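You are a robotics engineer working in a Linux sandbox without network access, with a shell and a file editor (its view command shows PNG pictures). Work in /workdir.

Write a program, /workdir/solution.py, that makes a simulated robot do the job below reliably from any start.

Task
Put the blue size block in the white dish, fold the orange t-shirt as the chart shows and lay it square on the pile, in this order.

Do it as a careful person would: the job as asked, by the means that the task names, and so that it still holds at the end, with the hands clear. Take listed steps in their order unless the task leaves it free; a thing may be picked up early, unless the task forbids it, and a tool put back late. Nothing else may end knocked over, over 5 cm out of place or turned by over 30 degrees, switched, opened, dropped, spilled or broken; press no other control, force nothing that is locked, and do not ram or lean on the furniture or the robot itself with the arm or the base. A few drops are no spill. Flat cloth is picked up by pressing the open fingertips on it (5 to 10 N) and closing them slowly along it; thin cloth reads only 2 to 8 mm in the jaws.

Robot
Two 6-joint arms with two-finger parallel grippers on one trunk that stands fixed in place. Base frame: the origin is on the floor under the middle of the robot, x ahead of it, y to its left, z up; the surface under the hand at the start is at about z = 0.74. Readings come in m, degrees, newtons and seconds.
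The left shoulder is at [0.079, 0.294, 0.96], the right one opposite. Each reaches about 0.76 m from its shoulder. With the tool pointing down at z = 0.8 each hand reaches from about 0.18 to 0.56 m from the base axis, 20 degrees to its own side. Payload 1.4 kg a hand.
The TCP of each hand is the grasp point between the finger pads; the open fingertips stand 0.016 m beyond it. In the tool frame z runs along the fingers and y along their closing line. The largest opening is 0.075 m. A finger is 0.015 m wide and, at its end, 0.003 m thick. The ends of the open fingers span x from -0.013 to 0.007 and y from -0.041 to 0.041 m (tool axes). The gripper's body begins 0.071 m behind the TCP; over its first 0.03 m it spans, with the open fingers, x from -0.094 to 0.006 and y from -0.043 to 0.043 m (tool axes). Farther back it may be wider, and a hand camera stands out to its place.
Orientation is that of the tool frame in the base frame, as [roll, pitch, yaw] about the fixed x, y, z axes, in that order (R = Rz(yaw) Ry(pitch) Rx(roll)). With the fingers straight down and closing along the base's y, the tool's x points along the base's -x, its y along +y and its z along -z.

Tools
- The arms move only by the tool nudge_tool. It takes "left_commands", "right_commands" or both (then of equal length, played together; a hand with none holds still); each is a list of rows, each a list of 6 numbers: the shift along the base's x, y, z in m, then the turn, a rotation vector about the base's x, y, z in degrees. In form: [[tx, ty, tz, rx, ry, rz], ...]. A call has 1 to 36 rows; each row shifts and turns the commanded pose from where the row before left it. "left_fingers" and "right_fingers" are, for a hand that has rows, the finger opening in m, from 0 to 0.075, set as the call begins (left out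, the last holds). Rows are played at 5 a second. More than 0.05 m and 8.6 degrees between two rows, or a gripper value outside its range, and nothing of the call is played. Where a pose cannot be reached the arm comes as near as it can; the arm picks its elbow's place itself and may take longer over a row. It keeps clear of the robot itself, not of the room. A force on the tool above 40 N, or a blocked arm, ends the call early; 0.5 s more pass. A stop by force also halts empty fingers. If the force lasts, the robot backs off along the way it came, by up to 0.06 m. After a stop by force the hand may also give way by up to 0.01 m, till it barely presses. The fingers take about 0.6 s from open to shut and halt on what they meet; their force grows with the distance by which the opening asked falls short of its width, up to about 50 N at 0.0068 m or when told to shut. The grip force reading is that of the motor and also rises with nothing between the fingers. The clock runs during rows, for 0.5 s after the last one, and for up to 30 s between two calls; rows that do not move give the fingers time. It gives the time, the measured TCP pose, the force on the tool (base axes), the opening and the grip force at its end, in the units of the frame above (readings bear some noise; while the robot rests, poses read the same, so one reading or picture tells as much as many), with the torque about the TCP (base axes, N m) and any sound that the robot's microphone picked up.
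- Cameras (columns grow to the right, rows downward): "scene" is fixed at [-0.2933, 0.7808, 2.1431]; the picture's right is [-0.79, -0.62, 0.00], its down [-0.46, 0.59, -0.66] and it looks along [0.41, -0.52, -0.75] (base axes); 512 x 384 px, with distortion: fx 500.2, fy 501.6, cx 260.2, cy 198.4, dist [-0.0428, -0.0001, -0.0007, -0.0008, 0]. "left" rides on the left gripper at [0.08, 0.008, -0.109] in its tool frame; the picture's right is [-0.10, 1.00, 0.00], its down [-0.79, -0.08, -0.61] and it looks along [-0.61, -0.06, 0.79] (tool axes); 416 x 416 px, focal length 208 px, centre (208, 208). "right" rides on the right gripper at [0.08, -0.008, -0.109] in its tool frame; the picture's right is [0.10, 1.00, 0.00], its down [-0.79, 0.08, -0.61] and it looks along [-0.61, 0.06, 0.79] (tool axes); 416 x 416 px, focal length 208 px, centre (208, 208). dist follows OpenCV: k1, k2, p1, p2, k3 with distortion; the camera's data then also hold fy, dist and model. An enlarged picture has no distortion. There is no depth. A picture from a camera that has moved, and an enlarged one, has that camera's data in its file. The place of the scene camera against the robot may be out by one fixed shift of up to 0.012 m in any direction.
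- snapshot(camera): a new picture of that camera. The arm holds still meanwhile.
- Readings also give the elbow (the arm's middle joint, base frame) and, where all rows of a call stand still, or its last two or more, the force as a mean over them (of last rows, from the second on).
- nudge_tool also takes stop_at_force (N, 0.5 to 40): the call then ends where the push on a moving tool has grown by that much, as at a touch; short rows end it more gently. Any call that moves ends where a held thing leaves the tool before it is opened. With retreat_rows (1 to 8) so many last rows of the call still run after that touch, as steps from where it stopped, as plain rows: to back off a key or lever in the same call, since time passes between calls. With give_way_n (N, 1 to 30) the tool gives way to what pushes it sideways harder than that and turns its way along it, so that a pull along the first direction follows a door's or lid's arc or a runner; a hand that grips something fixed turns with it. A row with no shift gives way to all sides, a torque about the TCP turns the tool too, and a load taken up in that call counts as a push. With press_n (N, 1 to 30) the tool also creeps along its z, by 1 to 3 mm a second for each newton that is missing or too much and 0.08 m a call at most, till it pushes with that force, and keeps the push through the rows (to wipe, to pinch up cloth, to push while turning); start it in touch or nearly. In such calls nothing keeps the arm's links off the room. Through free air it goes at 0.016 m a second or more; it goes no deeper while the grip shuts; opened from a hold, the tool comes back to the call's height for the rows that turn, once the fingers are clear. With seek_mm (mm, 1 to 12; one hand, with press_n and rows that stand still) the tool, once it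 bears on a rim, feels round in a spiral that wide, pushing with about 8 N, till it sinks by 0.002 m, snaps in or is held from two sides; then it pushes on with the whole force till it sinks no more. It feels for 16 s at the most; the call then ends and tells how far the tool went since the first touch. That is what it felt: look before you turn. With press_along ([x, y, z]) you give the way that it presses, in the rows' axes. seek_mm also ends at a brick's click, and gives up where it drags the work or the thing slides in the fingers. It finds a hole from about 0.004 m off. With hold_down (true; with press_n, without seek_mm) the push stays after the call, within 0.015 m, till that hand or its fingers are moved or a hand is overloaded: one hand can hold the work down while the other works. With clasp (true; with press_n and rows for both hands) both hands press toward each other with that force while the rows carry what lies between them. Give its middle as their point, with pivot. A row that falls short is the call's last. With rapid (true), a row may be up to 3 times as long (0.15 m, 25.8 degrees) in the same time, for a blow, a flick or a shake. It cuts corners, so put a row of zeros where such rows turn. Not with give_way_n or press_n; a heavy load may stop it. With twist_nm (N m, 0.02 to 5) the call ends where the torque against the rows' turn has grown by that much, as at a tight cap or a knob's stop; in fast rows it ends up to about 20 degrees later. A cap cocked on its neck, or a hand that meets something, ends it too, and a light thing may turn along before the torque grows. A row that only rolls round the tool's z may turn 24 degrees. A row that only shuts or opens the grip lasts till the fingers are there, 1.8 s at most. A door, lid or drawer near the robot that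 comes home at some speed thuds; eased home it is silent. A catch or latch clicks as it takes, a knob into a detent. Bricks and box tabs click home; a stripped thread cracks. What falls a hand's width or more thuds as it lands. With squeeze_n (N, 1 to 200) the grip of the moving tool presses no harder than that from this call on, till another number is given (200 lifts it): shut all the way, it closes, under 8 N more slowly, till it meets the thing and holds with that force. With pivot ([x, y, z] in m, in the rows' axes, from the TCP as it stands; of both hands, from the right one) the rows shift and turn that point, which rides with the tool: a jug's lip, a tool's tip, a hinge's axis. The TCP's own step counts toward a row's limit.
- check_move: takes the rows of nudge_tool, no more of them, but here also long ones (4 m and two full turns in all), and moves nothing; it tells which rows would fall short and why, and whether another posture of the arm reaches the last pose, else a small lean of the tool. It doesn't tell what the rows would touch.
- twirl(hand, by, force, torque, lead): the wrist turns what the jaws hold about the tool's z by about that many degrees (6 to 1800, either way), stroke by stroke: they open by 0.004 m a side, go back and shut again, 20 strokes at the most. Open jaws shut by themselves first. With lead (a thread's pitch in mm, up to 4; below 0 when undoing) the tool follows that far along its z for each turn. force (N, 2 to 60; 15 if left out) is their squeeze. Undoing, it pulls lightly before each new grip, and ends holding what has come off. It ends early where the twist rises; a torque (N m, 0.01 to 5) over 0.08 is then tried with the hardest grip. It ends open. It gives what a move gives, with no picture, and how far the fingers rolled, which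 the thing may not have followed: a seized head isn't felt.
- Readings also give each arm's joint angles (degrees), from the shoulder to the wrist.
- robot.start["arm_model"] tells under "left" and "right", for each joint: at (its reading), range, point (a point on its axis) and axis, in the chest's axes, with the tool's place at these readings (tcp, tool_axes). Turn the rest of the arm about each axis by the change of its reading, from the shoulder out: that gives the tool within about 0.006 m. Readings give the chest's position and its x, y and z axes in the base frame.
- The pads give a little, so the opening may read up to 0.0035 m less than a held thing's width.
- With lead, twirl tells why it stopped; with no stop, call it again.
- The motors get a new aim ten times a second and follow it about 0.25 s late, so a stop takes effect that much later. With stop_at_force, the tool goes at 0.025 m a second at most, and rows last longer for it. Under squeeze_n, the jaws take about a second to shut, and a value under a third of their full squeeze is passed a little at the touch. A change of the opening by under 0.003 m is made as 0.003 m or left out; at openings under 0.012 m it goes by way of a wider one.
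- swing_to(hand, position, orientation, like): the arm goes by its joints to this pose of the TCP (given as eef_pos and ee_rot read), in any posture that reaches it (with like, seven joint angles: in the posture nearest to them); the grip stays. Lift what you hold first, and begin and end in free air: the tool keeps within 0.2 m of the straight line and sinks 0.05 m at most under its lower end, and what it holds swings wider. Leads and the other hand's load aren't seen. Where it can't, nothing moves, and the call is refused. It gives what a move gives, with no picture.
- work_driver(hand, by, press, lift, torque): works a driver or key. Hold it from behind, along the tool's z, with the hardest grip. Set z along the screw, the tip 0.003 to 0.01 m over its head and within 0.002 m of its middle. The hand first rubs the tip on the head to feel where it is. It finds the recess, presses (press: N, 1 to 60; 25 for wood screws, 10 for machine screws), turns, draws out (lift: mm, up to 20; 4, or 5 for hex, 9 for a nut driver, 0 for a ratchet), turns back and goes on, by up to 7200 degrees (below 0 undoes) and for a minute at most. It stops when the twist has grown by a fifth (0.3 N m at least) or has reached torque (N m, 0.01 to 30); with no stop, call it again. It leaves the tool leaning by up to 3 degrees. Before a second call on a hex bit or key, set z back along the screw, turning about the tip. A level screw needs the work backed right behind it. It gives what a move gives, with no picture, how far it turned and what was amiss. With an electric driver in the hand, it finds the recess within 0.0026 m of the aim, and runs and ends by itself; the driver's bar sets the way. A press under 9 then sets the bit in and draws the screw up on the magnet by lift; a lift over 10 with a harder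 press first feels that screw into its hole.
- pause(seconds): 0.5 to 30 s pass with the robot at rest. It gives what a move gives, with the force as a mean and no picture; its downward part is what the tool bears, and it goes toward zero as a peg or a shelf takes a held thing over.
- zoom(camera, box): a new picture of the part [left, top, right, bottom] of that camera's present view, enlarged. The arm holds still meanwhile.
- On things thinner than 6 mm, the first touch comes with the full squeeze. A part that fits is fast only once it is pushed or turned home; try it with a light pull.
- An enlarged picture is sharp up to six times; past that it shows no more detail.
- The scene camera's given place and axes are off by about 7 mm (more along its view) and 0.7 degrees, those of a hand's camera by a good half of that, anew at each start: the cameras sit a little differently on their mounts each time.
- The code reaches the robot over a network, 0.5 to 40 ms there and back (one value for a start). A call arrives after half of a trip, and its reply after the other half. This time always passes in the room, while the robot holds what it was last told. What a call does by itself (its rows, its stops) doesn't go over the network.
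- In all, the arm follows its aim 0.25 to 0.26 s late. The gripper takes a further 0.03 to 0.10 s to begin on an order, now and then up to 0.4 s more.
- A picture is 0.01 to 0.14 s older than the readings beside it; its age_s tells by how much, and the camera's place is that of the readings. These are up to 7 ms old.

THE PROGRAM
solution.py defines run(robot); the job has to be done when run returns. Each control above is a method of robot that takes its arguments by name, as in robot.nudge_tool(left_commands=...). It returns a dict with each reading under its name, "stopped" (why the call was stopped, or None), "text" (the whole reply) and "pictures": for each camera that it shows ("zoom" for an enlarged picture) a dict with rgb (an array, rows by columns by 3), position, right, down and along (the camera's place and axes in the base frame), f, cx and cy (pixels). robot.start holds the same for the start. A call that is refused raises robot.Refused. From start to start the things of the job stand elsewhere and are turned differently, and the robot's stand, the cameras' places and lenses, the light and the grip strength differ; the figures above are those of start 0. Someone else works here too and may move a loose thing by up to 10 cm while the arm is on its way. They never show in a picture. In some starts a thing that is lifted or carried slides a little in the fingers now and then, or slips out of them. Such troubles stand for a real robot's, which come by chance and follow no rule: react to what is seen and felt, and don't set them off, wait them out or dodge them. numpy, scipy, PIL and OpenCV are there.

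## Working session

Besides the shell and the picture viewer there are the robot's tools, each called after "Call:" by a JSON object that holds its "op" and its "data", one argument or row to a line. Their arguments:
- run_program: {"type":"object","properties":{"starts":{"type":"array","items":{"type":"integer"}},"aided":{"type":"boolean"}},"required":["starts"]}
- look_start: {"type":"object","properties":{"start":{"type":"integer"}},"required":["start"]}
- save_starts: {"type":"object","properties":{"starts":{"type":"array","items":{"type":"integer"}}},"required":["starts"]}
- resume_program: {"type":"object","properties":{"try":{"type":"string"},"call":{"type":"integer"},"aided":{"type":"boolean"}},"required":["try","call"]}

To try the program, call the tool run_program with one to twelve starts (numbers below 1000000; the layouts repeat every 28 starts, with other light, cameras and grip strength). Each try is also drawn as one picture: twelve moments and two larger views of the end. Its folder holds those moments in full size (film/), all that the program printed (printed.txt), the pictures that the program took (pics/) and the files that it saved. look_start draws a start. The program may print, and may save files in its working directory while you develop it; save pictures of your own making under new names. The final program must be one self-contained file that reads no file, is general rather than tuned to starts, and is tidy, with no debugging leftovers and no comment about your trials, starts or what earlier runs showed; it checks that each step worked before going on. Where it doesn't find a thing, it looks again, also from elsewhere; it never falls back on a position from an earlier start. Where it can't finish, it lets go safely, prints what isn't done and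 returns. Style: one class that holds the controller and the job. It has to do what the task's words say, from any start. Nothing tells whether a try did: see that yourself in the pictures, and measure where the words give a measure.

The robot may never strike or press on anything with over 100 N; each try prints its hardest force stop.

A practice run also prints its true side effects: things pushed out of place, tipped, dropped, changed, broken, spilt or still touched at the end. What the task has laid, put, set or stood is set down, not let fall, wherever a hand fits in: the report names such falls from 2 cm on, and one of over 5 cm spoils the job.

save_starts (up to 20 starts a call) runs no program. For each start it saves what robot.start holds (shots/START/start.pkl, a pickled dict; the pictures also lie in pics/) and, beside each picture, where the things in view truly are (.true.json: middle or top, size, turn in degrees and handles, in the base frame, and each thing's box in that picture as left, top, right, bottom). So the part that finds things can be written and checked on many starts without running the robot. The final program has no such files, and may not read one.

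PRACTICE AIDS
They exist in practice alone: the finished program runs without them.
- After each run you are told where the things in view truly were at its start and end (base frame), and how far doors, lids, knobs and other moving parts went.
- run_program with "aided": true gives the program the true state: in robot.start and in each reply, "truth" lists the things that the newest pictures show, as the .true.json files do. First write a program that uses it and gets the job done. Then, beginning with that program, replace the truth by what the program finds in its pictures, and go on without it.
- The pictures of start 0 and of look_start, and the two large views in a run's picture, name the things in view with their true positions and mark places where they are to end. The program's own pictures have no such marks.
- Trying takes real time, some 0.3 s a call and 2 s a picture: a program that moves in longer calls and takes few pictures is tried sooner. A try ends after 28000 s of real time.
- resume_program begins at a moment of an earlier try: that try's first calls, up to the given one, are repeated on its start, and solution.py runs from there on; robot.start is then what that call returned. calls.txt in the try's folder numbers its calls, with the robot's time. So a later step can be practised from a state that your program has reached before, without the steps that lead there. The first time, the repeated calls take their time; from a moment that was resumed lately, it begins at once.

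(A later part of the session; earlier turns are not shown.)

```bash
cd /workdir && ls -la && cat mk.sh && cat src/a_geom.py
```

```text
total 112
drwxr-xr-x 10 agent agent  4096 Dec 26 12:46 .
drwxr-xr-x 22 root  root   4096 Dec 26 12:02 ..
drwxr-xr-x  2 agent agent  4096 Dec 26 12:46 __pycache__
-rw-r--r--  1 agent agent  5328 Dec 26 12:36 ba.py
-rw-r--r--  1 agent agent  1040 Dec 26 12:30 ba2.py
-rw-r--r--  1 agent agent  1203 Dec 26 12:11 cam.py
drwxr-xr-x  2 agent agent  4096 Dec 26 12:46 dev
-rw-r--r--  1 agent agent  1584 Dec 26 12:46 fake.py
-rw-r--r--  1 agent agent  1539 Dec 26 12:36 fitb.py
-rw-r--r--  1 agent agent  1312 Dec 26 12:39 fitc.py
-rw-r--r--  1 agent agent  2075 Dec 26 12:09 kin.py
-rwxr-xr-x  1 agent agent   188 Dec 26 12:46 mk.sh
-rw-r--r--  1 agent agent   591 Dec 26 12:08 mont.py
drwxr-xr-x  2 agent agent  4096 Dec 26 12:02 pics
drwxr-xr-x 16 agent agent  4096 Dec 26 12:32 runs
drwxr-xr-x 22 agent agent  4096 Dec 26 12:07 shots
-rw-r--r--  1 agent agent 25558 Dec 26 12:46 solution.py
drwxr-xr-x  2 agent agent  4096 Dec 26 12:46 src
drwxr-xr-x  3 agent agent  4096 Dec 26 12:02 start0
drwxr-xr-x  2 agent agent  4096 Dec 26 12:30 v
#!/bin/sh
# mk.sh [experiment]
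cd /workdir
if [ -n "$1" ]; then cat src/[a-y]*.py dev/dev.py dev/$1.py > solution.py; else cat src/*.py > solution.py; fi
python3 -m py_compile solution.py
"""Put the size block in the dish, fold the t-shirt as the chart shows and lay it on the pile."""
import cv2
import numpy as np
from scipy import ndimage
from scipy.optimize import least_squares, minimize
from scipy.spatial.transform import Rotation

HANDS = ("left", "right")
SIDE = {"left": 1, "right": -1}
UP = np.array([0.0, 0.0, 1.0])
TABLE = 0.74                    # height of the table top
TIP = 0.016                     # how far the fingertips stand beyond the TCP
WIDE = 0.075                    # largest opening of the fingers

# ---------------------------------------------------------------- the arms

UPPER_ARM, FOREARM, ELBOW_BEND = 0.264, 0.2522, np.radians(13.76)
SHOULDER_OUT, WRIST, HAND, HAND_OFFSET = 0.02, 0.074, 0.1664, 0.0438
JOINT_RANGE = np.radians([[-148, 173], [-88, 118], [2, 175], [-88, 88], [2, 178], [-118, 118]])
HOME = np.radians([0, 25, 90, 65, 90, 0])       # the posture in which the TCP reads true
DOWN = np.diag([-1.0, 1.0, -1.0])
# The open gripper as the left hand's camera sees it; the right one is its mirror image.
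GRIPPER_OUTLINE = np.array([(46, 288), (98, 230), (145, 176), (165, 178), (172, 270), (260, 266),
                            (254, 170), (274, 166), (312, 206), (367, 240), (400, 295), (352, 350),
                            (352, 385), (300, 416), (140, 416), (92, 350)])


def unit(v):
    v = np.asarray(v, float)
    return v / (np.linalg.norm(v, axis=-1, keepdims=True) + 1e-12)


def heading(degrees):
    """The level unit vector at this angle from the base's x."""
    return np.array([np.cos(np.radians(degrees)), np.sin(np.radians(degrees))])


def bearing(v):
    return float(np.degrees(np.arctan2(v[1], v[0])))


def wrap(degrees, period=360.0):
    return (degrees + period / 2) % period - period / 2


def at(xy, height):
    """The point this high over the table."""
    return np.array([xy[0], xy[1], TABLE + height])


def turn(vector):
    return Rotation.from_rotvec(vector).as_matrix()


def leaning(toward, degrees):
    """The turn that swings downward fingers out toward a bearing."""
    x, y = heading(toward)
    return turn(np.multiply.outer(np.radians(degrees), [y, -x, 0.0]))


def pointing(yaw, lean=0.0, toward=None):
    """Fingers down, closing across the bearing yaw, then leaned (toward yaw, unless told)."""
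    return leaning(yaw if toward is None else toward, lean) @ turn(np.radians(yaw) * UP) @ DOWN


def shoulder(hand):
    return np.array([0.06, 0.3 * SIDE[hand], 0.96])


def outward(hand, place):
    """The bearing from an arm's shoulder to a place."""
    return bearing(np.asarray(place)[:2] - shoulder(hand)[:2])


def forward_kinematics(hand, q):
    side = SIDE[hand]
    out = np.array([np.cos(q[0]), -side * np.sin(q[0]), 0.0])
    across = np.array([-out[1], out[0], 0.0])

    def link(angle):
        return out * np.sin(angle) + UP * np.cos(angle)

    pitch, swing, roll = q[1] + q[2] + q[3], side * (q[4] - np.pi / 2), -side * q[5]
    z = link(pitch) * np.cos(swing) + across * np.sin(swing)
    x0, y0 = link(pitch + np.pi / 2), across * np.cos(swing) - link(pitch) * np.sin(swing)
    x, y = x0 * np.cos(roll) + y0 * np.sin(roll), y0 * np.cos(roll) - x0 * np.sin(roll)
    place = (shoulder(hand) + SHOULDER_OUT * out + UPPER_ARM * link(q[1])
             + FOREARM * link(q[1] + q[2] - ELBOW_BEND) + WRIST * link(pitch)
             + HAND * z + HAND_OFFSET * x)
    return place, np.stack([x, y, z], axis=1)


def inverse_kinematics(hand, place, axes):
    """Joint angles for a place and a stack of tool axes, and which of them the arm can stretch to."""
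    side, x, z = SIDE[hand], axes[..., 0], axes[..., 2]
    wrist = place - HAND * z - HAND_OFFSET * x - shoulder(hand)
    azimuth = np.arctan2(wrist[..., 1], wrist[..., 0])
    c, s = np.cos(azimuth), np.sin(azimuth)
    pitch = np.arctan2(z[..., 0] * c + z[..., 1] * s, z[..., 2]) % (2 * np.pi)
    radius = np.hypot(wrist[..., 0], wrist[..., 1])
    out, up = radius - SHOULDER_OUT - WRIST * np.sin(pitch), wrist[..., 2] - WRIST * np.cos(pitch)
    span = np.hypot(out, up)
    elbow = np.arccos(np.clip((span ** 2 - UPPER_ARM ** 2 - FOREARM ** 2) / (2 * UPPER_ARM * FOREARM), -1, 1))
    lift = np.arctan2(out, up) - np.arctan2(FOREARM * np.sin(elbow), UPPER_ARM + FOREARM * np.cos(elbow))
    x0 = np.stack([np.cos(pitch) * c, np.cos(pitch) * s, -np.sin(pitch)], axis=-1)
    roll = np.arctan2((np.cross(x0, x) * z).sum(-1), (x0 * x).sum(-1))
    swing = np.arcsin(np.clip(z[..., 1] * c - z[..., 0] * s, -1, 1))
    q = np.stack([-side * azimuth, lift, elbow + ELBOW_BEND, pitch - lift - elbow - ELBOW_BEND,
                  np.pi / 2 + side * swing, -side * roll], axis=-1)
    return q, (span < UPPER_ARM + FOREARM - 0.012) & (span > 0.1) & (radius > 0.07)


# ---------------------------------------------------------------- the cameras

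def camera_axes(picture):
    return np.array([picture["right"], picture["down"], picture["along"]], float)


def project(picture, points):
    """Where points of the base frame show in a hand camera's picture."""
    seen = (np.asarray(points, float) - picture["position"]) @ camera_axes(picture).T
    depth = np.maximum(seen[..., 2:], 1e-3)
    return picture["f"] * seen[..., :2] / depth + [picture["cx"] - 0.5, picture["cy"] - 0.5]


def sight_lines(picture, pixels):
    """The directions, in the camera's own axes, in which it sees these pixels."""
    flat = (np.asarray(pixels, float) - [picture["cx"] - 0.5, picture["cy"] - 0.5]) / picture["f"]
    return unit(np.concatenate([flat, np.ones_like(flat[..., :1])], axis=-1))


def unproject(picture, pixels, height):
    """The places (x, y), this high over the table, that show at these pixels."""
    rays = sight_lines(picture, pixels) @ camera_axes(picture)
    origin = np.asarray(picture["position"], float)
    return (origin + rays * (TABLE + height - origin[2]) / np.minimum(rays[..., 2:], -1e-3))[..., :2]


def free_view(hand):
    """The part of a hand camera's picture that the open gripper leaves free."""
    mask = np.ones((416, 416), np.uint8)
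    cv2.fillPoly(mask, [GRIPPER_OUTLINE.astype(np.int32)], 0)
    return mask if hand == "left" else mask[:, ::-1].copy()


class Grid:
    """A plan of part of the table: rows run toward the robot, columns toward its right."""

    def __init__(self, x, y, step):
        self.corner, self.step = np.array([x[1], y[1]]), step
        self.shape = (round((x[1] - x[0]) / step), round((y[1] - y[0]) / step))
        self.places = self.corner - step * np.moveaxis(np.indices(self.shape), 0, -1)

    def place(self, pixels):
        return self.corner - self.step * np.asarray(pixels, float)[..., ::-1]

    def pixel(self, places):
        return ((self.corner - np.asarray(places, float)[..., :2]) / self.step)[..., ::-1]

    def warp(self, picture, image, height):
        """An image in the picture's own pixels, as it lies on a level plane this high over the table."""
        points = np.concatenate([self.places, np.full(self.shape + (1,), TABLE + height)], axis=-1)
        return cv2.remap(image, project(picture, points).astype(np.float32), None, cv2.INTER_LINEAR)

    def fill(self, outline):
        mask = np.zeros(self.shape, np.uint8)
        cv2.fillPoly(mask, [np.round(self.pixel(outline) * 16).astype(np.int32)], 1, shift=4)
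        return mask > 0

    def read(self, image, places):
        pixels = self.pixel(places)
        return ndimage.map_coordinates(image, [pixels[..., 1], pixels[..., 0]], order=1, mode="nearest")

    def outline(self, mask):
        contours = cv2.findContours(mask.astype(np.uint8), cv2.RETR_EXTERNAL, cv2.CHAIN_APPROX_NONE)[0]
        return self.place(max(contours, key=cv2.contourArea)[:, 0])


def landmarks(picture):
    """Distinct spots of a picture, described as seen from above: pixels, rough places, descriptors."""
    grid = Grid((0.1, 1.05), (-0.5, 0.8), 0.0016)
    grey = np.log(grid.warp(picture, picture["rgb"], 0.01).astype(np.float32).mean(2) + 12)
    grey = np.clip((grey - cv2.blur(grey, (61, 61))) * 130 + 128, 0, 255).astype(np.uint8)
    free = cv2.erode(grid.warp(picture, free_view(picture["hand"]), 0.01), np.ones((13, 13), np.uint8))
    sift = cv2.SIFT_create(1200, contrastThreshold=0.02)
    spots = list({spot.pt: spot for spot in sift.detect(grey, free)}.values())
    if len(spots) < 3:
        return np.zeros((0, 2)), np.zeros((0, 2)), np.zeros((0, 128))
    for spot in spots:
        spot.angle = 0
    spots, looks = sift.compute(grey, spots)
    places = grid.place([spot.pt for spot in spots])
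    pixels = project(picture, np.c_[places, np.full(len(places), TABLE + 0.01)])
    return pixels, places, np.sqrt(looks / (looks.sum(1, keepdims=True) + 1e-9))


def pair_landmarks(first, second):
    """The indices of the landmarks that two pictures have in common."""
    if min(len(first[0]), len(second[0])) < 3:
        return np.zeros(0, int), np.zeros(0, int)
    alike = first[2] @ second[2].T
    alike[np.linalg.norm(first[1][:, None] - second[1][None], axis=2) > 0.2] = 0
    best = alike.argmax(1)
    runner_up, winner = np.sqrt(2 - 2 * np.minimum(np.sort(alike, 1)[:, -2:], 1)).T
    sure = (winner < 0.75 * runner_up) & (winner < 0.45) & (alike.argmax(0)[best] == np.arange(len(best)))
    return np.nonzero(sure)[0], best[sure]
```

```bash
cd /workdir && cat src/c_ctrl.py && cat dev/dev.py && cat dev/e4.py
```

```text
class Trouble(Exception):
    """A step did not work."""


class ShirtFolder:
    """The controller of both arms, and the job."""

    def __init__(self, robot):
        self.robot = robot
        self.reading = robot.start
        # For each arm: the offsets of its six joints, and the shift and turn of its camera's mount.
        self.errors = {hand: np.zeros(12) for hand in HANDS}
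        self.opening = {hand: WIDE for hand in HANDS}
        self.commanded = {hand: self.read_pose(hand) for hand in HANDS}
        self.aim = dict(self.commanded)

    # ------------------------------------------------------------ read poses and true poses

    def read_pose(self, hand):
        angles = self.reading[hand + "_ee_rot"]
        return (np.array(self.reading[hand + "_eef_pos"], float),
                Rotation.from_euler("xyz", angles, degrees=True).as_matrix())

    def joints(self, hand):
        return np.radians(self.reading[hand + "_joint angles"])[[0, 1, 3, 4, 5, 6]]

    def gap(self, hand):
        return self.reading[hand + "_finger_gap"]

    @staticmethod
    def home_shift(hand, errors):
        return forward_kinematics(hand, HOME)[0] - forward_kinematics(hand, HOME + errors[:6])[0]

    def true_pose(self, hand):
        errors = self.errors[hand]
        place, axes = forward_kinematics(hand, self.joints(hand) + errors[:6])
        return place + self.home_shift(hand, errors), axes

    def corrected(self, picture, errors=None):
        """The picture, with its camera where the arm's errors truly put it."""
        hand, q, given = picture["hand"], picture["joints"], picture["given"]
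        errors = self.errors[hand] if errors is None else errors
        read_place, read_axes = forward_kinematics(hand, q)
        place, axes = forward_kinematics(hand, q + errors[:6])
        mount = read_axes.T @ (np.asarray(given["position"]) - read_place) + errors[6:9]
        right, down, along = (axes @ turn(errors[9:]) @ read_axes.T @ camera_axes(given).T).T
        return dict(picture, position=place + self.home_shift(hand, errors) + axes @ mount,
                    right=right, down=down, along=along)

    # ------------------------------------------------------------ moving

    def postures(self, hand, place, axes):
        """The joint readings that truly put the tool there, and which of them the arm can take."""
        errors = self.errors[hand]
        q, possible = inverse_kinematics(hand, place - self.home_shift(hand, errors), axes)
        q = q - errors[:6]
        margin = np.radians(3)
        return q, possible & np.all((q > JOINT_RANGE[:, 0] + margin) & (q < JOINT_RANGE[:, 1] - margin), axis=-1)

    def least_lean(self, hand, place, axes, toward=None):
        """How far the tool has to lean outward to get to a place; None if that doesn't help."""
        leans = np.arange(0.0, 100.0)
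        toward = outward(hand, place) if toward is None else toward
        possible = self.postures(hand, place, leaning(toward, leans) @ axes)[1]
        return leans[possible.argmax()] if possible.any() else None

    def command_for(self, hand, place, axes):
        """The pose to command for a true pose, leaned outward and drawn in as far as the reach demands."""
        centre = shoulder(hand) + 0.35 * np.r_[heading(outward(hand, place)), 0]
        for _ in range(60):
            lean = self.least_lean(hand, place, axes)
            if lean is not None:
                leaned = leaning(outward(hand, place), lean) @ axes
                return forward_kinematics(hand, self.postures(hand, place, leaned)[0])
            place = place + 0.005 * unit(centre - place)
        raise Trouble(f"the {hand} arm cannot reach {np.round(place, 2)}")

    @staticmethod
    def between(start, end, share):
        swing = Rotation.from_matrix(end[1] @ start[1].T).as_rotvec()
        return start[0] + share * (end[0] - start[0]), turn(share * swing) @ start[1]

    @staticmethod
    def step(start, end):
        return np.r_[end[0] - start[0], Rotation.from_matrix(end[1] @ start[1].T).as_rotvec(degrees=True)]

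    def plan(self, legs, rapid):
        """The commanded poses, row by row, for legs of the form ({hand: (place, axes)}, speed)."""
        most_shift, most_turn = (0.148, 25.0) if rapid else (0.049, 8.4)
        hands = [hand for hand in HANDS if any(hand in goals for goals, _ in legs)]
        poses = [{hand: self.commanded[hand] for hand in hands}]

        def rows_needed(starts, ends, shift):
            steps = [self.step(starts[hand], ends[hand]) for hand in hands]
            return max(1, int(np.ceil(max(max(np.linalg.norm(s[:3]) / shift, np.linalg.norm(s[3:]) / most_turn)
                                          for s in steps) - 1e-6)))

        for goals, speed in legs:
            starts = dict(self.aim)
            self.aim.update({hand: (np.array(place, float), axes) for hand, (place, axes) in goals.items()})
            count = rows_needed(starts, self.aim, min(speed / 5, most_shift))
            for k in range(1, count + 1):
                last = poses[-1]
                pose = {hand: self.command_for(hand, *self.between(starts[hand], self.aim[hand], k / count))
                        for hand in hands}
                parts = rows_needed(last, pose, most_shift)
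                poses += [{hand: self.between(last[hand], pose[hand], j / parts) for hand in hands}
                          for j in range(1, parts + 1)]
        return poses

    def move(self, *legs, fingers=None, wait=0, rest=0, rapid=False, **options):
        """Play legs, with still rows before (wait) and after (rest); the fingers move as the call begins.

        Returns why the move was stopped, or None."""
        fingers = fingers or {}
        legs = list(legs) or [({hand: self.aim[hand] for hand in fingers}, 0.1)]
        legs[0] = ({**{hand: self.aim[hand] for hand in fingers}, **legs[0][0]}, legs[0][1])
        poses = self.plan(legs, rapid)
        poses = poses[:1] * wait + poses + poses[-1:] * rest
        self.opening.update(fingers)
        if rapid:
            options["rapid"] = True
        for first in range(0, len(poses) - 1, 36):
            part = poses[first:first + 37]
            call = {hand + "_commands": [np.round(self.step(a[hand], b[hand]), 6).tolist()
                                         for a, b in zip(part, part[1:])] for hand in part[0]}
            if first == 0:
                call.update({hand + "_fingers": float(width) for hand, width in fingers.items()})
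            self.reading = self.robot.nudge_tool(**call, **options)
            if self.reading["stopped"]:
                for hand in part[0]:
                    self.commanded[hand], self.aim[hand] = self.read_pose(hand), self.true_pose(hand)
                return self.reading["stopped"]
            self.commanded.update(part[-1])
        return None

    # ------------------------------------------------------------ looking

    def snap(self, hand):
        given = self.robot.snapshot(camera=hand)["pictures"][hand]
        return self.corrected(dict(given, hand=hand, joints=self.joints(hand), given=given))

    def look(self, **poses):
        """Take the open hands to these poses, and a picture with each."""
        self.move((poses, 0.25), fingers={hand: WIDE for hand in poses if self.opening[hand] != WIDE}, rest=1)
        return [self.snap(hand) for hand in poses]

    def survey(self):
        """Pictures of the whole work place, from postures that differ in every joint."""
        stations = [  # x, y, height and yaw of the left hand, then of the right
            ((0.25, 0.20, 0.28, 0), (0.25, -0.20, 0.28, 0)),
            ((0.27, 0.35, 0.36, 0), (0.25, -0.28, 0.36, 15)),
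            ((0.42, 0.28, 0.27, -25), (0.42, -0.25, 0.26, 10)),
            ((0.38, 0.38, 0.26, -75), (0.40, -0.15, 0.22, -30)),
            ((0.30, 0.12, 0.28, -60), (0.33, -0.30, 0.24, 60)),
            ((0.36, 0.10, 0.24, 15), (0.25, -0.22, 0.20, 25)),
            ((0.48, 0.30, 0.20, 0), (0.33, -0.08, 0.26, 75)),
            ((0.30, 0.45, 0.28, -10), (0.28, -0.02, 0.30, 35))]
        pictures = []
        for station in stations:
            pictures += self.look(**{hand: (at((x, y), height), pointing(yaw))
                                     for hand, (x, y, height, yaw) in zip(HANDS, station)})
        return pictures

    def calibrate(self, pictures):
        """Find the arms' errors that make the lines of sight to the same spots meet."""
        marks = [landmarks(picture) for picture in pictures]
        index, lines = [[], []], [[], []]
        for i in range(len(pictures)):
            for j in range(i):
                for k, (n, chosen) in enumerate(zip((i, j), pair_landmarks(marks[i], marks[j]))):
                    index[k] += [n] * len(chosen)
                    lines[k] += list(sight_lines(pictures[n], marks[n][0][chosen]))
        if len(index[0]) < 60:
            return False
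        index, lines = np.array(index), np.array(lines)
        spread = np.tile(np.r_[np.radians([0.6, 0.6, 0.6, 3, 2.5, 2.5]), [0.003] * 3, np.radians([0.3] * 3)], 2)

        def misses(x):
            errors = dict(zip(HANDS, (x * spread).reshape(2, 12)))
            cameras = [self.corrected(picture, errors[picture["hand"]]) for picture in pictures]
            origin = np.array([camera["position"] for camera in cameras])
            a, b = np.einsum("kni,knij->knj", lines, np.array([camera_axes(c) for c in cameras])[index])
            base = origin[index[1]] - origin[index[0]]
            scale = np.sqrt((np.cross(a, base) ** 2).sum(1) + (np.cross(b, base) ** 2).sum(1))
            return pictures[0]["f"] * (np.cross(a, b) * base).sum(1) / scale

        x = np.zeros(24)
        for tolerance in (8, 3, 1):
            def residuals(x):
                miss = misses(x) / tolerance
                return np.r_[0.5 * np.sign(miss) * np.sqrt(np.log1p(miss ** 2)), x]
            x = least_squares(residuals, x, max_nfev=10).x
        if np.median(np.abs(misses(x))) > 1.5:
            return False
        self.errors = dict(zip(HANDS, (x * spread).reshape(2, 12)))
        self.aim = {hand: self.true_pose(hand) for hand in HANDS}
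        return True


# ======================================================== development only
import pickle, time
np.set_printoptions(precision=3,suppress=True,linewidth=220)
class Spy:
    def __init__(s,robot): s.r=robot; s.start=robot.start; s.Refused=robot.Refused; s.n=0; s.truth={}; s.take(robot.start)
    def take(s,r):
        for t in r.get('truth') or []:
            if t['name']=='folded orange t-shirt':
                s.truth['pile' if t['centre'][2]>0.76 else 'pile0']=t
            else: s.truth[t['name']+('_top' if 'top' in t else '')]=t
    def __getattr__(s,k):
        f=getattr(s.r,k)
        def g(**kw):
            s.n+=1; r=f(**kw); s.take(r); return r
        return g
class Dev(ShirtFolder):
    def __init__(s,robot):
        s.lines=[]; s.pics=[]; s.t0=time.time(); s.tag=''
        super().__init__(Spy(robot))
    def say(s,*a):
        s.lines.append(' '.join(map(str,a))); open('log.txt','w').write('\n'.join(s.lines)+'\n')
    def move(s,*legs,**kw):
        r=super().move(*legs,**kw)
        s.say(f"#{s.robot.n} t{s.reading['time']:.1f} rt{time.time()-s.t0:.0f} {s.tag}",*[f"| {h[0]} {s.true_pose(h)[0]} e{((s.read_pose(h)[0]-s.commanded[h][0])*1000).round().astype(int)} gap{s.gap(h)*1000:.1f} g{s.reading[h+'_grip_force']:.0f}" for h in HANDS],r or '')
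        return r
    def snap(s,hand):
        p=super().snap(hand); s.keep(p); return p
    def keep(s,p):
        q={k:v for k,v in p.items() if k!='given'}
        if 'given' in p: q['given']={k:v for k,v in p['given'].items() if k!='rgb'}
        q.update(tag=s.tag,call=s.robot.n,truth=dict(s.robot.truth),errors=dict(s.errors)); s.pics.append(q)
    def scene(s):
        s.keep(dict(s.robot.snapshot(camera='scene')['pictures']['scene'],hand='scene'))
        if 'orange t-shirt' in s.robot.truth: s.say('   ',s.tag,'truth',s.corners().round(3).tolist(),s.robot.truth['orange t-shirt'].get('lies_open'))
    def corners(s):
        t=s.robot.truth['orange t-shirt']; return np.array(t['own_corners']+[t['neck']])
    def save(s): pickle.dump(s.pics,open('pics.pkl','wb'))
    def state(s): return {k:v for k,v in s.__dict__.items() if k not in('robot','reading','lines','pics','t0')}
def run(robot):
    d=Exp(robot)
    try: d.go()
    except Exception:
        import traceback; d.say(traceback.format_exc()); print(traceback.format_exc()[-600:])
    finally: d.save()
class Exp(Dev):
    def pinch_pose(s,hand,xy,yaw):
        yaw=outward(hand,xy)+wrap(yaw-outward(hand,xy),180)
        lean=s.least_lean(hand,at(xy,0.008),pointing(yaw),yaw)
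        if lean is None or lean>42: s.say('too far',hand,xy,lean); lean=42
        return pointing(yaw,lean)
    def pinch(s,op=0.045,**g):
        R={h:s.pinch_pose(h,*v) for h,v in g.items()}
        def lv(z): return {h:(at(g[h][0],z),R[h]) for h in g}
        s.move((lv(0.09),0.25),(lv(0.036),0.15),(lv(0.010),0.03),fingers={h:op for h in g})
        s.move(fingers={h:0 for h in g},rest=2)
    def view(s,y,edge):
        s.look(left=(at((edge+0.13,y),0.29),pointing(0)),right=(at((0.25,-0.15),0.28),pointing(45)))
        s.look(left=(at((edge+0.3,y),0.27),pointing(0)))
        s.scene()
    def go(s):
        s.tag='survey';P=s.survey();t=time.process_time();s.say('cal',s.calibrate(P),time.process_time()-t)
        for h in HANDS: s.say(h,np.degrees(s.errors[h][:6]),s.errors[h][6:9]*1000,np.degrees(s.errors[h][9:]))
        T=s.robot.truth;pc=np.array(T['pile']['centre']);edge=float(np.round((pc[0]-0.19-0.02)/0.05)*0.05+0.02);ye=pc[1]+0.125
        var=int(abs(s.robot.start['left_eef_pos'][0])*1e4)%3;s.say('edge',edge,'ye',ye,'var',var)
        C=s.corners();c=np.array(T['orange t-shirt']['centre'])
        s.tag='S1';u=unit((c-C[3])[:2])
        s.move(({'right':(at((0.25,-0.25),0.26),pointing(30))},0.25))
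        s.pinch(left=(C[3,:2]+0.025*u+0.015*np.array([u[1],-u[0]]),bearing(u)))
        x0=0.40;y0=ye+0.10;R=pointing(0)
        s.tag='hang'
        s.move(({'left':(at(s.aim['left'][0],0.15),R)},0.25),({'left':(at((x0,y0),0.61),R)},0.25),rest=4)
        s.scene()
        s.tag='tip'
        s.move(({'left':(at((x0,y0+0.05),0.55),R)},0.2),({'left':(at((x0,y0+0.42),0.24),R),'right':(at((0.3,y0-0.08),0.24),pointing(50))},0.25),rest=1)
        s.snap('right');s.scene()
        C=s.corners();pl=s.true_pose('left')[0];k=int(np.argmax(np.linalg.norm(C[:4]-pl,axis=1)));s.say('tip',k)
        u=unit((pl-C[k])[:2]);s.pinch(right=(C[k,:2]+0.025*u,outward('right',C[k])))
        s.tag='stretch'
        def both(x,y,az,w,h,yawl=0,yawr=45): return {'right':(at((x,y),h),pointing(yawr)),'left':(at(np.array([x,y])+w*heading(az),h),pointing(yawl))}
        yr=ye+0.03
        s.move((both(0.36,yr,90,0.42,0.30),0.25),(both(0.36,yr,90,0.52,0.42),0.2))
        w=np.linalg.norm(s.true_pose('left')[0]-s.true_pose('right')[0])-0.005;s.say('w',w)
        s.scene()
        s.tag='lay'
        s.move((both(edge+0.07,yr,95,w,0.40),0.2),rest=2)
        s.move((both(edge+0.10,yr,95,w,0.33),0.2),(both(min(edge+0.40,0.6),yr,97,w,0.06),0.25))
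        s.move((both(min(edge+0.40,0.6),yr,97,w,0.2),0.25),fingers={'left':WIDE,'right':WIDE},wait=2)
        s.tag='laid';s.view(yr+0.25,edge)
        C=s.corners()
        if k!=1: return
        s.tag='shoulders'
        N=C[4,:2];a=unit(C[2,:2]-N);down=np.array([-a[1],a[0]])
        def rot(v,d): return heading(bearing(v)+d)
        ax=rot(a,-27);dn=rot(ax,90)
        gr=N+0.12*ax+0.055*dn;gl=N-0.12*ax+0.055*dn;s.say('grips',gl,gr,bearing(dn))
        s.pinch(left=(gl,bearing(dn)),right=(gr,bearing(dn)+45))
        yr=ye+0.15
        s.tag='up';s.move((both(0.30,yr,90,0.23,0.2),0.25),(both(0.27,yr,90,0.27,0.50),0.25),rest=3)
        w=np.linalg.norm(s.true_pose('left')[0]-s.true_pose('right')[0])-0.005;s.say('w',w);s.scene()
        s.tag='fling'
        s.move((both(0.50,yr,90,w,0.47),[0.4,0.6,0.74][var]),(both(0.50,yr,90,w,0.36),0.6),(both(0.40,yr,90,w,0.16),0.6),rapid=True);s.scene()
        s.move((both(edge+0.07,yr,90,w,0.03),0.2))
        s.move((both(edge+0.07,yr,90,w,0.2),0.25),fingers={'left':WIDE,'right':WIDE},wait=2)
        s.tag='flung';s.view(yr+0.12,edge)
```

Call:
{"op": "run_program", "data": {
  "starts": [6,16,15,10,0,2,4,9],
  "aided": true
}}

```text
start 6: the program ran to its end; ended at 92 s after 59 calls; force stops 0; side effects: none; picture: runs/006_start6/film.png
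truly, at the start (base frame, m): blue size block middle [0.356, -0.117, 0.791], turned -87.0 degrees; white dish top [0.623, -0.213, 0.744], turned -68.0 degrees; orange t-shirt middle [0.477, 0.188, 0.762], its own corners (two of the hem, then the upper outer ends) [[0.43, 0.191, 0.746], [0.449, 0.196, 0.741], [0.511, 0.116, 0.741], [0.404, 0.317, 0.743]], the middle of its top edge [0.558, 0.226, 0.742], 21% lying open; folded orange t-shirt middle [0.39, -0.121, 0.771], turned -92.0 degrees; folded orange t-shirt middle [0.399, -0.12, 0.75], turned -95.0 degrees
truly, at the end (base frame, m): blue size block middle [0.356, -0.117, 0.791], turned -87.0 degrees; white dish top [0.623, -0.213, 0.744], turned -68.0 degrees; orange t-shirt middle [0.414, 0.302, 0.75], its own corners (two of the hem, then the upper outer ends) [[0.538, 0.478, 0.745], [0.415, 0.221, 0.741], [0.405, 0.091, 0.753], [0.38, 0.404, 0.743]], the middle of its top edge [0.237, 0.278, 0.742], 55% lying open; folded orange t-shirt middle [0.39, -0.121, 0.771], turned -92.0 degrees; folded orange t-shirt middle [0.399, -0.12, 0.75], turned -95.0 degrees; folding chart middle [0.826, 0.035, 0.873], turned -93.0 degrees

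start 16: the program ran to its end; ended at 75 s after 59 calls; force stops 0; side effects: none; picture: runs/006_start16/film.png
truly, at the start (base frame, m): blue size block middle [0.326, -0.186, 0.791], turned -78.0 degrees; white dish top [0.584, -0.154, 0.744], turned -94.0 degrees; orange t-shirt middle [0.436, 0.191, 0.762], its own corners (two of the hem, then the upper outer ends) [[0.39, 0.204, 0.746], [0.41, 0.205, 0.741], [0.455, 0.113, 0.741], [0.391, 0.332, 0.744]], the middle of its top edge [0.523, 0.212, 0.742], 21% lying open; folded orange t-shirt middle [0.361, -0.184, 0.771], turned -82.0 degrees; folded orange t-shirt middle [0.373, -0.174, 0.75], turned -85.0 degrees; white dish middle [0.584, -0.154, 0.751], turned -94.0 degrees
truly, at the end (base frame, m): blue size block middle [0.326, -0.186, 0.791], turned -78.0 degrees; white dish top [0.584, -0.154, 0.744], turned -94.0 degrees; orange t-shirt middle [0.442, 0.243, 0.748], its own corners (two of the hem, then the upper outer ends) [[0.361, 0.155, 0.755], [0.528, -0.018, 0.75], [0.256, 0.123, 0.741], [0.488, 0.495, 0.752]], the middle of its top edge [0.325, 0.389, 0.744], 64% lying open; folded orange t-shirt middle [0.361, -0.184, 0.771], turned -82.0 degrees; yellow cloth middle [0.427, 0.669, 0.757], its own corners [[0.507, 0.747, 0.743], [0.491, 0.706, 0.743], [0.336, 0.613, 0.743], [0.352, 0.752, 0.743]], 35% lying open; folded orange t-shirt middle [0.373, -0.174, 0.75], turned -85.0 degrees; white dish middle [0.584, -0.154, 0.751], turned -94.0 degrees

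start 15: the program ran to its end; ended at 87 s after 59 calls; force stops 0; side effects: none; picture: runs/006_start15/film.png
truly, at the start (base frame, m): blue size block middle [0.344, -0.218, 0.791], turned -73.0 degrees; white dish top [0.6, -0.28, 0.744], turned -90.0 degrees; orange t-shirt middle [0.347, 0.112, 0.762], its own corners (two of the hem, then the upper outer ends) [[0.3, 0.11, 0.746], [0.318, 0.116, 0.741], [0.389, 0.044, 0.741], [0.26, 0.232, 0.744]], the middle of its top edge [0.423, 0.159, 0.742], 21% lying open; folded orange t-shirt middle [0.378, -0.214, 0.771], turned -77.0 degrees; folded orange t-shirt middle [0.389, -0.201, 0.75], turned -80.0 degrees; white dish middle [0.6, -0.28, 0.751], turned -90.0 degrees
truly, at the end (base frame, m): blue size block middle [0.344, -0.218, 0.791], turned -73.0 degrees; white dish top [0.6, -0.28, 0.744], turned -90.0 degrees; orange t-shirt middle [0.385, 0.243, 0.751], its own corners (two of the hem, then the upper outer ends) [[0.466, 0.391, 0.742], [0.522, 0.087, 0.751], [0.29, 0.063, 0.741], [0.357, 0.44, 0.744]], the middle of its top edge [0.212, 0.277, 0.742], 59% lying open; folded orange t-shirt middle [0.378, -0.214, 0.771], turned -77.0 degrees; folded orange t-shirt middle [0.389, -0.201, 0.75], turned -80.0 degrees; folding chart middle [0.761, -0.027, 0.873], turned -91.0 degrees

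start 10: the program ran to its end; ended at 92 s after 59 calls; force stops 0; side effects: none; picture: runs/006_start10/film.png
truly, at the start (base frame, m): blue size block middle [0.336, -0.214, 0.791], turned -98.0 degrees; white dish top [0.598, -0.186, 0.744], turned -90.0 degrees; orange t-shirt middle [0.438, 0.18, 0.762], its own corners (two of the hem, then the upper outer ends) [[0.392, 0.19, 0.746], [0.412, 0.192, 0.741], [0.461, 0.103, 0.741], [0.387, 0.319, 0.743]], the middle of its top edge [0.524, 0.205, 0.742], 21% lying open; folded orange t-shirt middle [0.369, -0.225, 0.771], turned -103.0 degrees; folded orange t-shirt middle [0.378, -0.228, 0.75], turned -106.0 degrees; white dish middle [0.598, -0.186, 0.751], turned -90.0 degrees
truly, at the end (base frame, m): blue size block middle [0.336, -0.214, 0.791], turned -98.0 degrees; white dish top [0.598, -0.186, 0.744], turned -90.0 degrees; orange t-shirt middle [0.368, 0.174, 0.749], its own corners (two of the hem, then the upper outer ends) [[0.462, 0.347, 0.747], [0.397, 0.102, 0.742], [0.315, -0.023, 0.742], [0.301, 0.351, 0.743]], the middle of its top edge [0.207, 0.184, 0.742], 60% lying open; folded orange t-shirt middle [0.369, -0.225, 0.771], turned -103.0 degrees; folded orange t-shirt middle [0.378, -0.228, 0.75], turned -106.0 degrees; folding chart middle [0.768, -0.1, 0.873], turned -87.0 degrees; white dish middle [0.598, -0.186, 0.751], turned -90.0 degrees

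start 0: the program ran to its end; ended at 75 s after 59 calls; force stops 0; side effects: none; picture: runs/006_start0/film.png
truly, at the start (base frame, m): blue size block middle [0.284, -0.052, 0.791], turned -78.0 degrees; white dish top [0.57, -0.211, 0.744], turned -86.0 degrees; orange t-shirt middle [0.4, 0.198, 0.762], its own corners (two of the hem, then the upper outer ends) [[0.355, 0.185, 0.746], [0.371, 0.196, 0.741], [0.457, 0.143, 0.741], [0.287, 0.295, 0.743]], the middle of its top edge [0.463, 0.262, 0.742], 21% lying open; folded orange t-shirt middle [0.319, -0.051, 0.771], turned -83.0 degrees; folded orange t-shirt middle [0.331, -0.041, 0.75], turned -85.0 degrees; white dish middle [0.57, -0.211, 0.751], turned -86.0 degrees; folding chart middle [0.741, -0.091, 0.873], turned -92.0 degrees
truly, at the end (base frame, m): blue size block middle [0.284, -0.052, 0.791], turned -78.0 degrees; white dish top [0.57, -0.211, 0.744], turned -86.0 degrees; orange t-shirt middle [0.444, 0.31, 0.747], its own corners (two of the hem, then the upper outer ends) [[0.358, 0.245, 0.758], [0.496, 0.095, 0.756], [0.25, 0.17, 0.741], [0.455, 0.58, 0.757]], the middle of its top edge [0.31, 0.435, 0.742], 60% lying open; folded orange t-shirt middle [0.319, -0.051, 0.771], turned -83.0 degrees; folded orange t-shirt middle [0.331, -0.041, 0.75], turned -85.0 degrees; white dish middle [0.57, -0.211, 0.751], turned -86.0 degrees; folding chart middle [0.741, -0.091, 0.873], turned -92.0 degrees

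start 2: the program ran to its end; ended at 89 s after 59 calls; force stops 0; side effects: none; picture: runs/006_start2/film.png
truly, at the start (base frame, m): blue size block middle [0.42, -0.168, 0.791], turned -93.0 degrees; white dish top [0.694, -0.183, 0.744], turned -83.0 degrees; orange t-shirt middle [0.589, 0.2, 0.762], its own corners (two of the hem, then the upper outer ends) [[0.545, 0.216, 0.746], [0.565, 0.216, 0.741], [0.603, 0.121, 0.741], [0.555, 0.345, 0.743]], the middle of its top edge [0.678, 0.215, 0.742], 21% lying open; folded orange t-shirt middle [0.454, -0.176, 0.771], turned -97.0 degrees; folded orange t-shirt middle [0.463, -0.18, 0.75], turned -100.0 degrees; white dish middle [0.694, -0.183, 0.751], turned -83.0 degrees
truly, at the end (base frame, m): blue size block middle [0.42, -0.168, 0.791], turned -93.0 degrees; white dish top [0.694, -0.183, 0.744], turned -83.0 degrees; orange t-shirt middle [0.47, 0.359, 0.762], its own corners (two of the hem, then the upper outer ends) [[0.519, 0.285, 0.751], [0.425, 0.319, 0.742], [0.383, 0.359, 0.745], [0.291, 0.395, 0.741]], the middle of its top edge [0.405, 0.343, 0.749], 22% lying open; folded orange t-shirt middle [0.454, -0.176, 0.771], turned -97.0 degrees; folded orange t-shirt middle [0.463, -0.18, 0.75], turned -100.0 degrees

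start 4: the program ran to its end; ended at 89 s after 59 calls; force stops 0; side effects: none; picture: runs/006_start4/film.png
truly, at the start (base frame, m): blue size block middle [0.293, -0.258, 0.791], turned -72.0 degrees; white dish top [0.56, -0.222, 0.744], turned -91.0 degrees; orange t-shirt middle [0.365, 0.081, 0.762], its own corners (two of the hem, then the upper outer ends) [[0.321, 0.098, 0.746], [0.341, 0.097, 0.741], [0.378, 0.002, 0.741], [0.332, 0.226, 0.743]], the middle of its top edge [0.454, 0.095, 0.742], 21% lying open; folded orange t-shirt middle [0.327, -0.253, 0.771], turned -77.0 degrees; folded orange t-shirt middle [0.338, -0.24, 0.75], turned -79.0 degrees; white dish middle [0.56, -0.222, 0.751], turned -91.0 degrees; folding chart middle [0.733, -0.221, 0.873], turned -93.0 degrees
truly, at the end (base frame, m): white dish top [0.56, -0.222, 0.744], turned -91.0 degrees; orange t-shirt middle [0.338, 0.136, 0.748], its own corners (two of the hem, then the upper outer ends) [[0.365, 0.262, 0.742], [0.429, 0.06, 0.742], [0.314, -0.015, 0.741], [0.307, 0.309, 0.742]], the middle of its top edge [0.155, 0.133, 0.742], 58% lying open; folded orange t-shirt middle [0.327, -0.253, 0.771], turned -77.0 degrees; folded orange t-shirt middle [0.338, -0.24, 0.75], turned -79.0 degrees; yellow cloth middle [0.378, 0.619, 0.757], its own corners [[0.458, 0.697, 0.743], [0.441, 0.656, 0.743], [0.286, 0.563, 0.743], [0.302, 0.702, 0.743]], 35% lying open; white dish middle [0.56, -0.222, 0.751], turned -91.0 degrees

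start 9: the program ran to its end; ended at 89 s after 59 calls; force stops 0; side effects: none; picture: runs/006_start9/film.png
truly, at the start (base frame, m): blue size block middle [0.365, -0.237, 0.791], turned -83.0 degrees; white dish top [0.626, -0.211, 0.744], turned -81.0 degrees; orange t-shirt middle [0.509, 0.139, 0.762], its own corners (two of the hem, then the upper outer ends) [[0.462, 0.133, 0.746], [0.48, 0.141, 0.741], [0.556, 0.074, 0.741], [0.413, 0.252, 0.744]], the middle of its top edge [0.581, 0.191, 0.742], 21% lying open; folded orange t-shirt middle [0.399, -0.239, 0.771], turned -88.0 degrees; folded orange t-shirt middle [0.408, -0.234, 0.75], turned -91.0 degrees; white dish middle [0.626, -0.211, 0.751], turned -81.0 degrees
truly, at the end (base frame, m): blue size block middle [0.365, -0.237, 0.791], turned -83.0 degrees; white dish top [0.626, -0.211, 0.744], turned -81.0 degrees; orange t-shirt middle [0.417, 0.181, 0.751], its own corners (two of the hem, then the upper outer ends) [[0.484, 0.283, 0.742], [0.462, 0.104, 0.741], [0.357, -0.046, 0.754], [0.368, 0.351, 0.745]], the middle of its top edge [0.241, 0.183, 0.742], 56% lying open; folded orange t-shirt middle [0.399, -0.239, 0.771], turned -88.0 degrees; folded orange t-shirt middle [0.408, -0.234, 0.75], turned -91.0 degrees
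```

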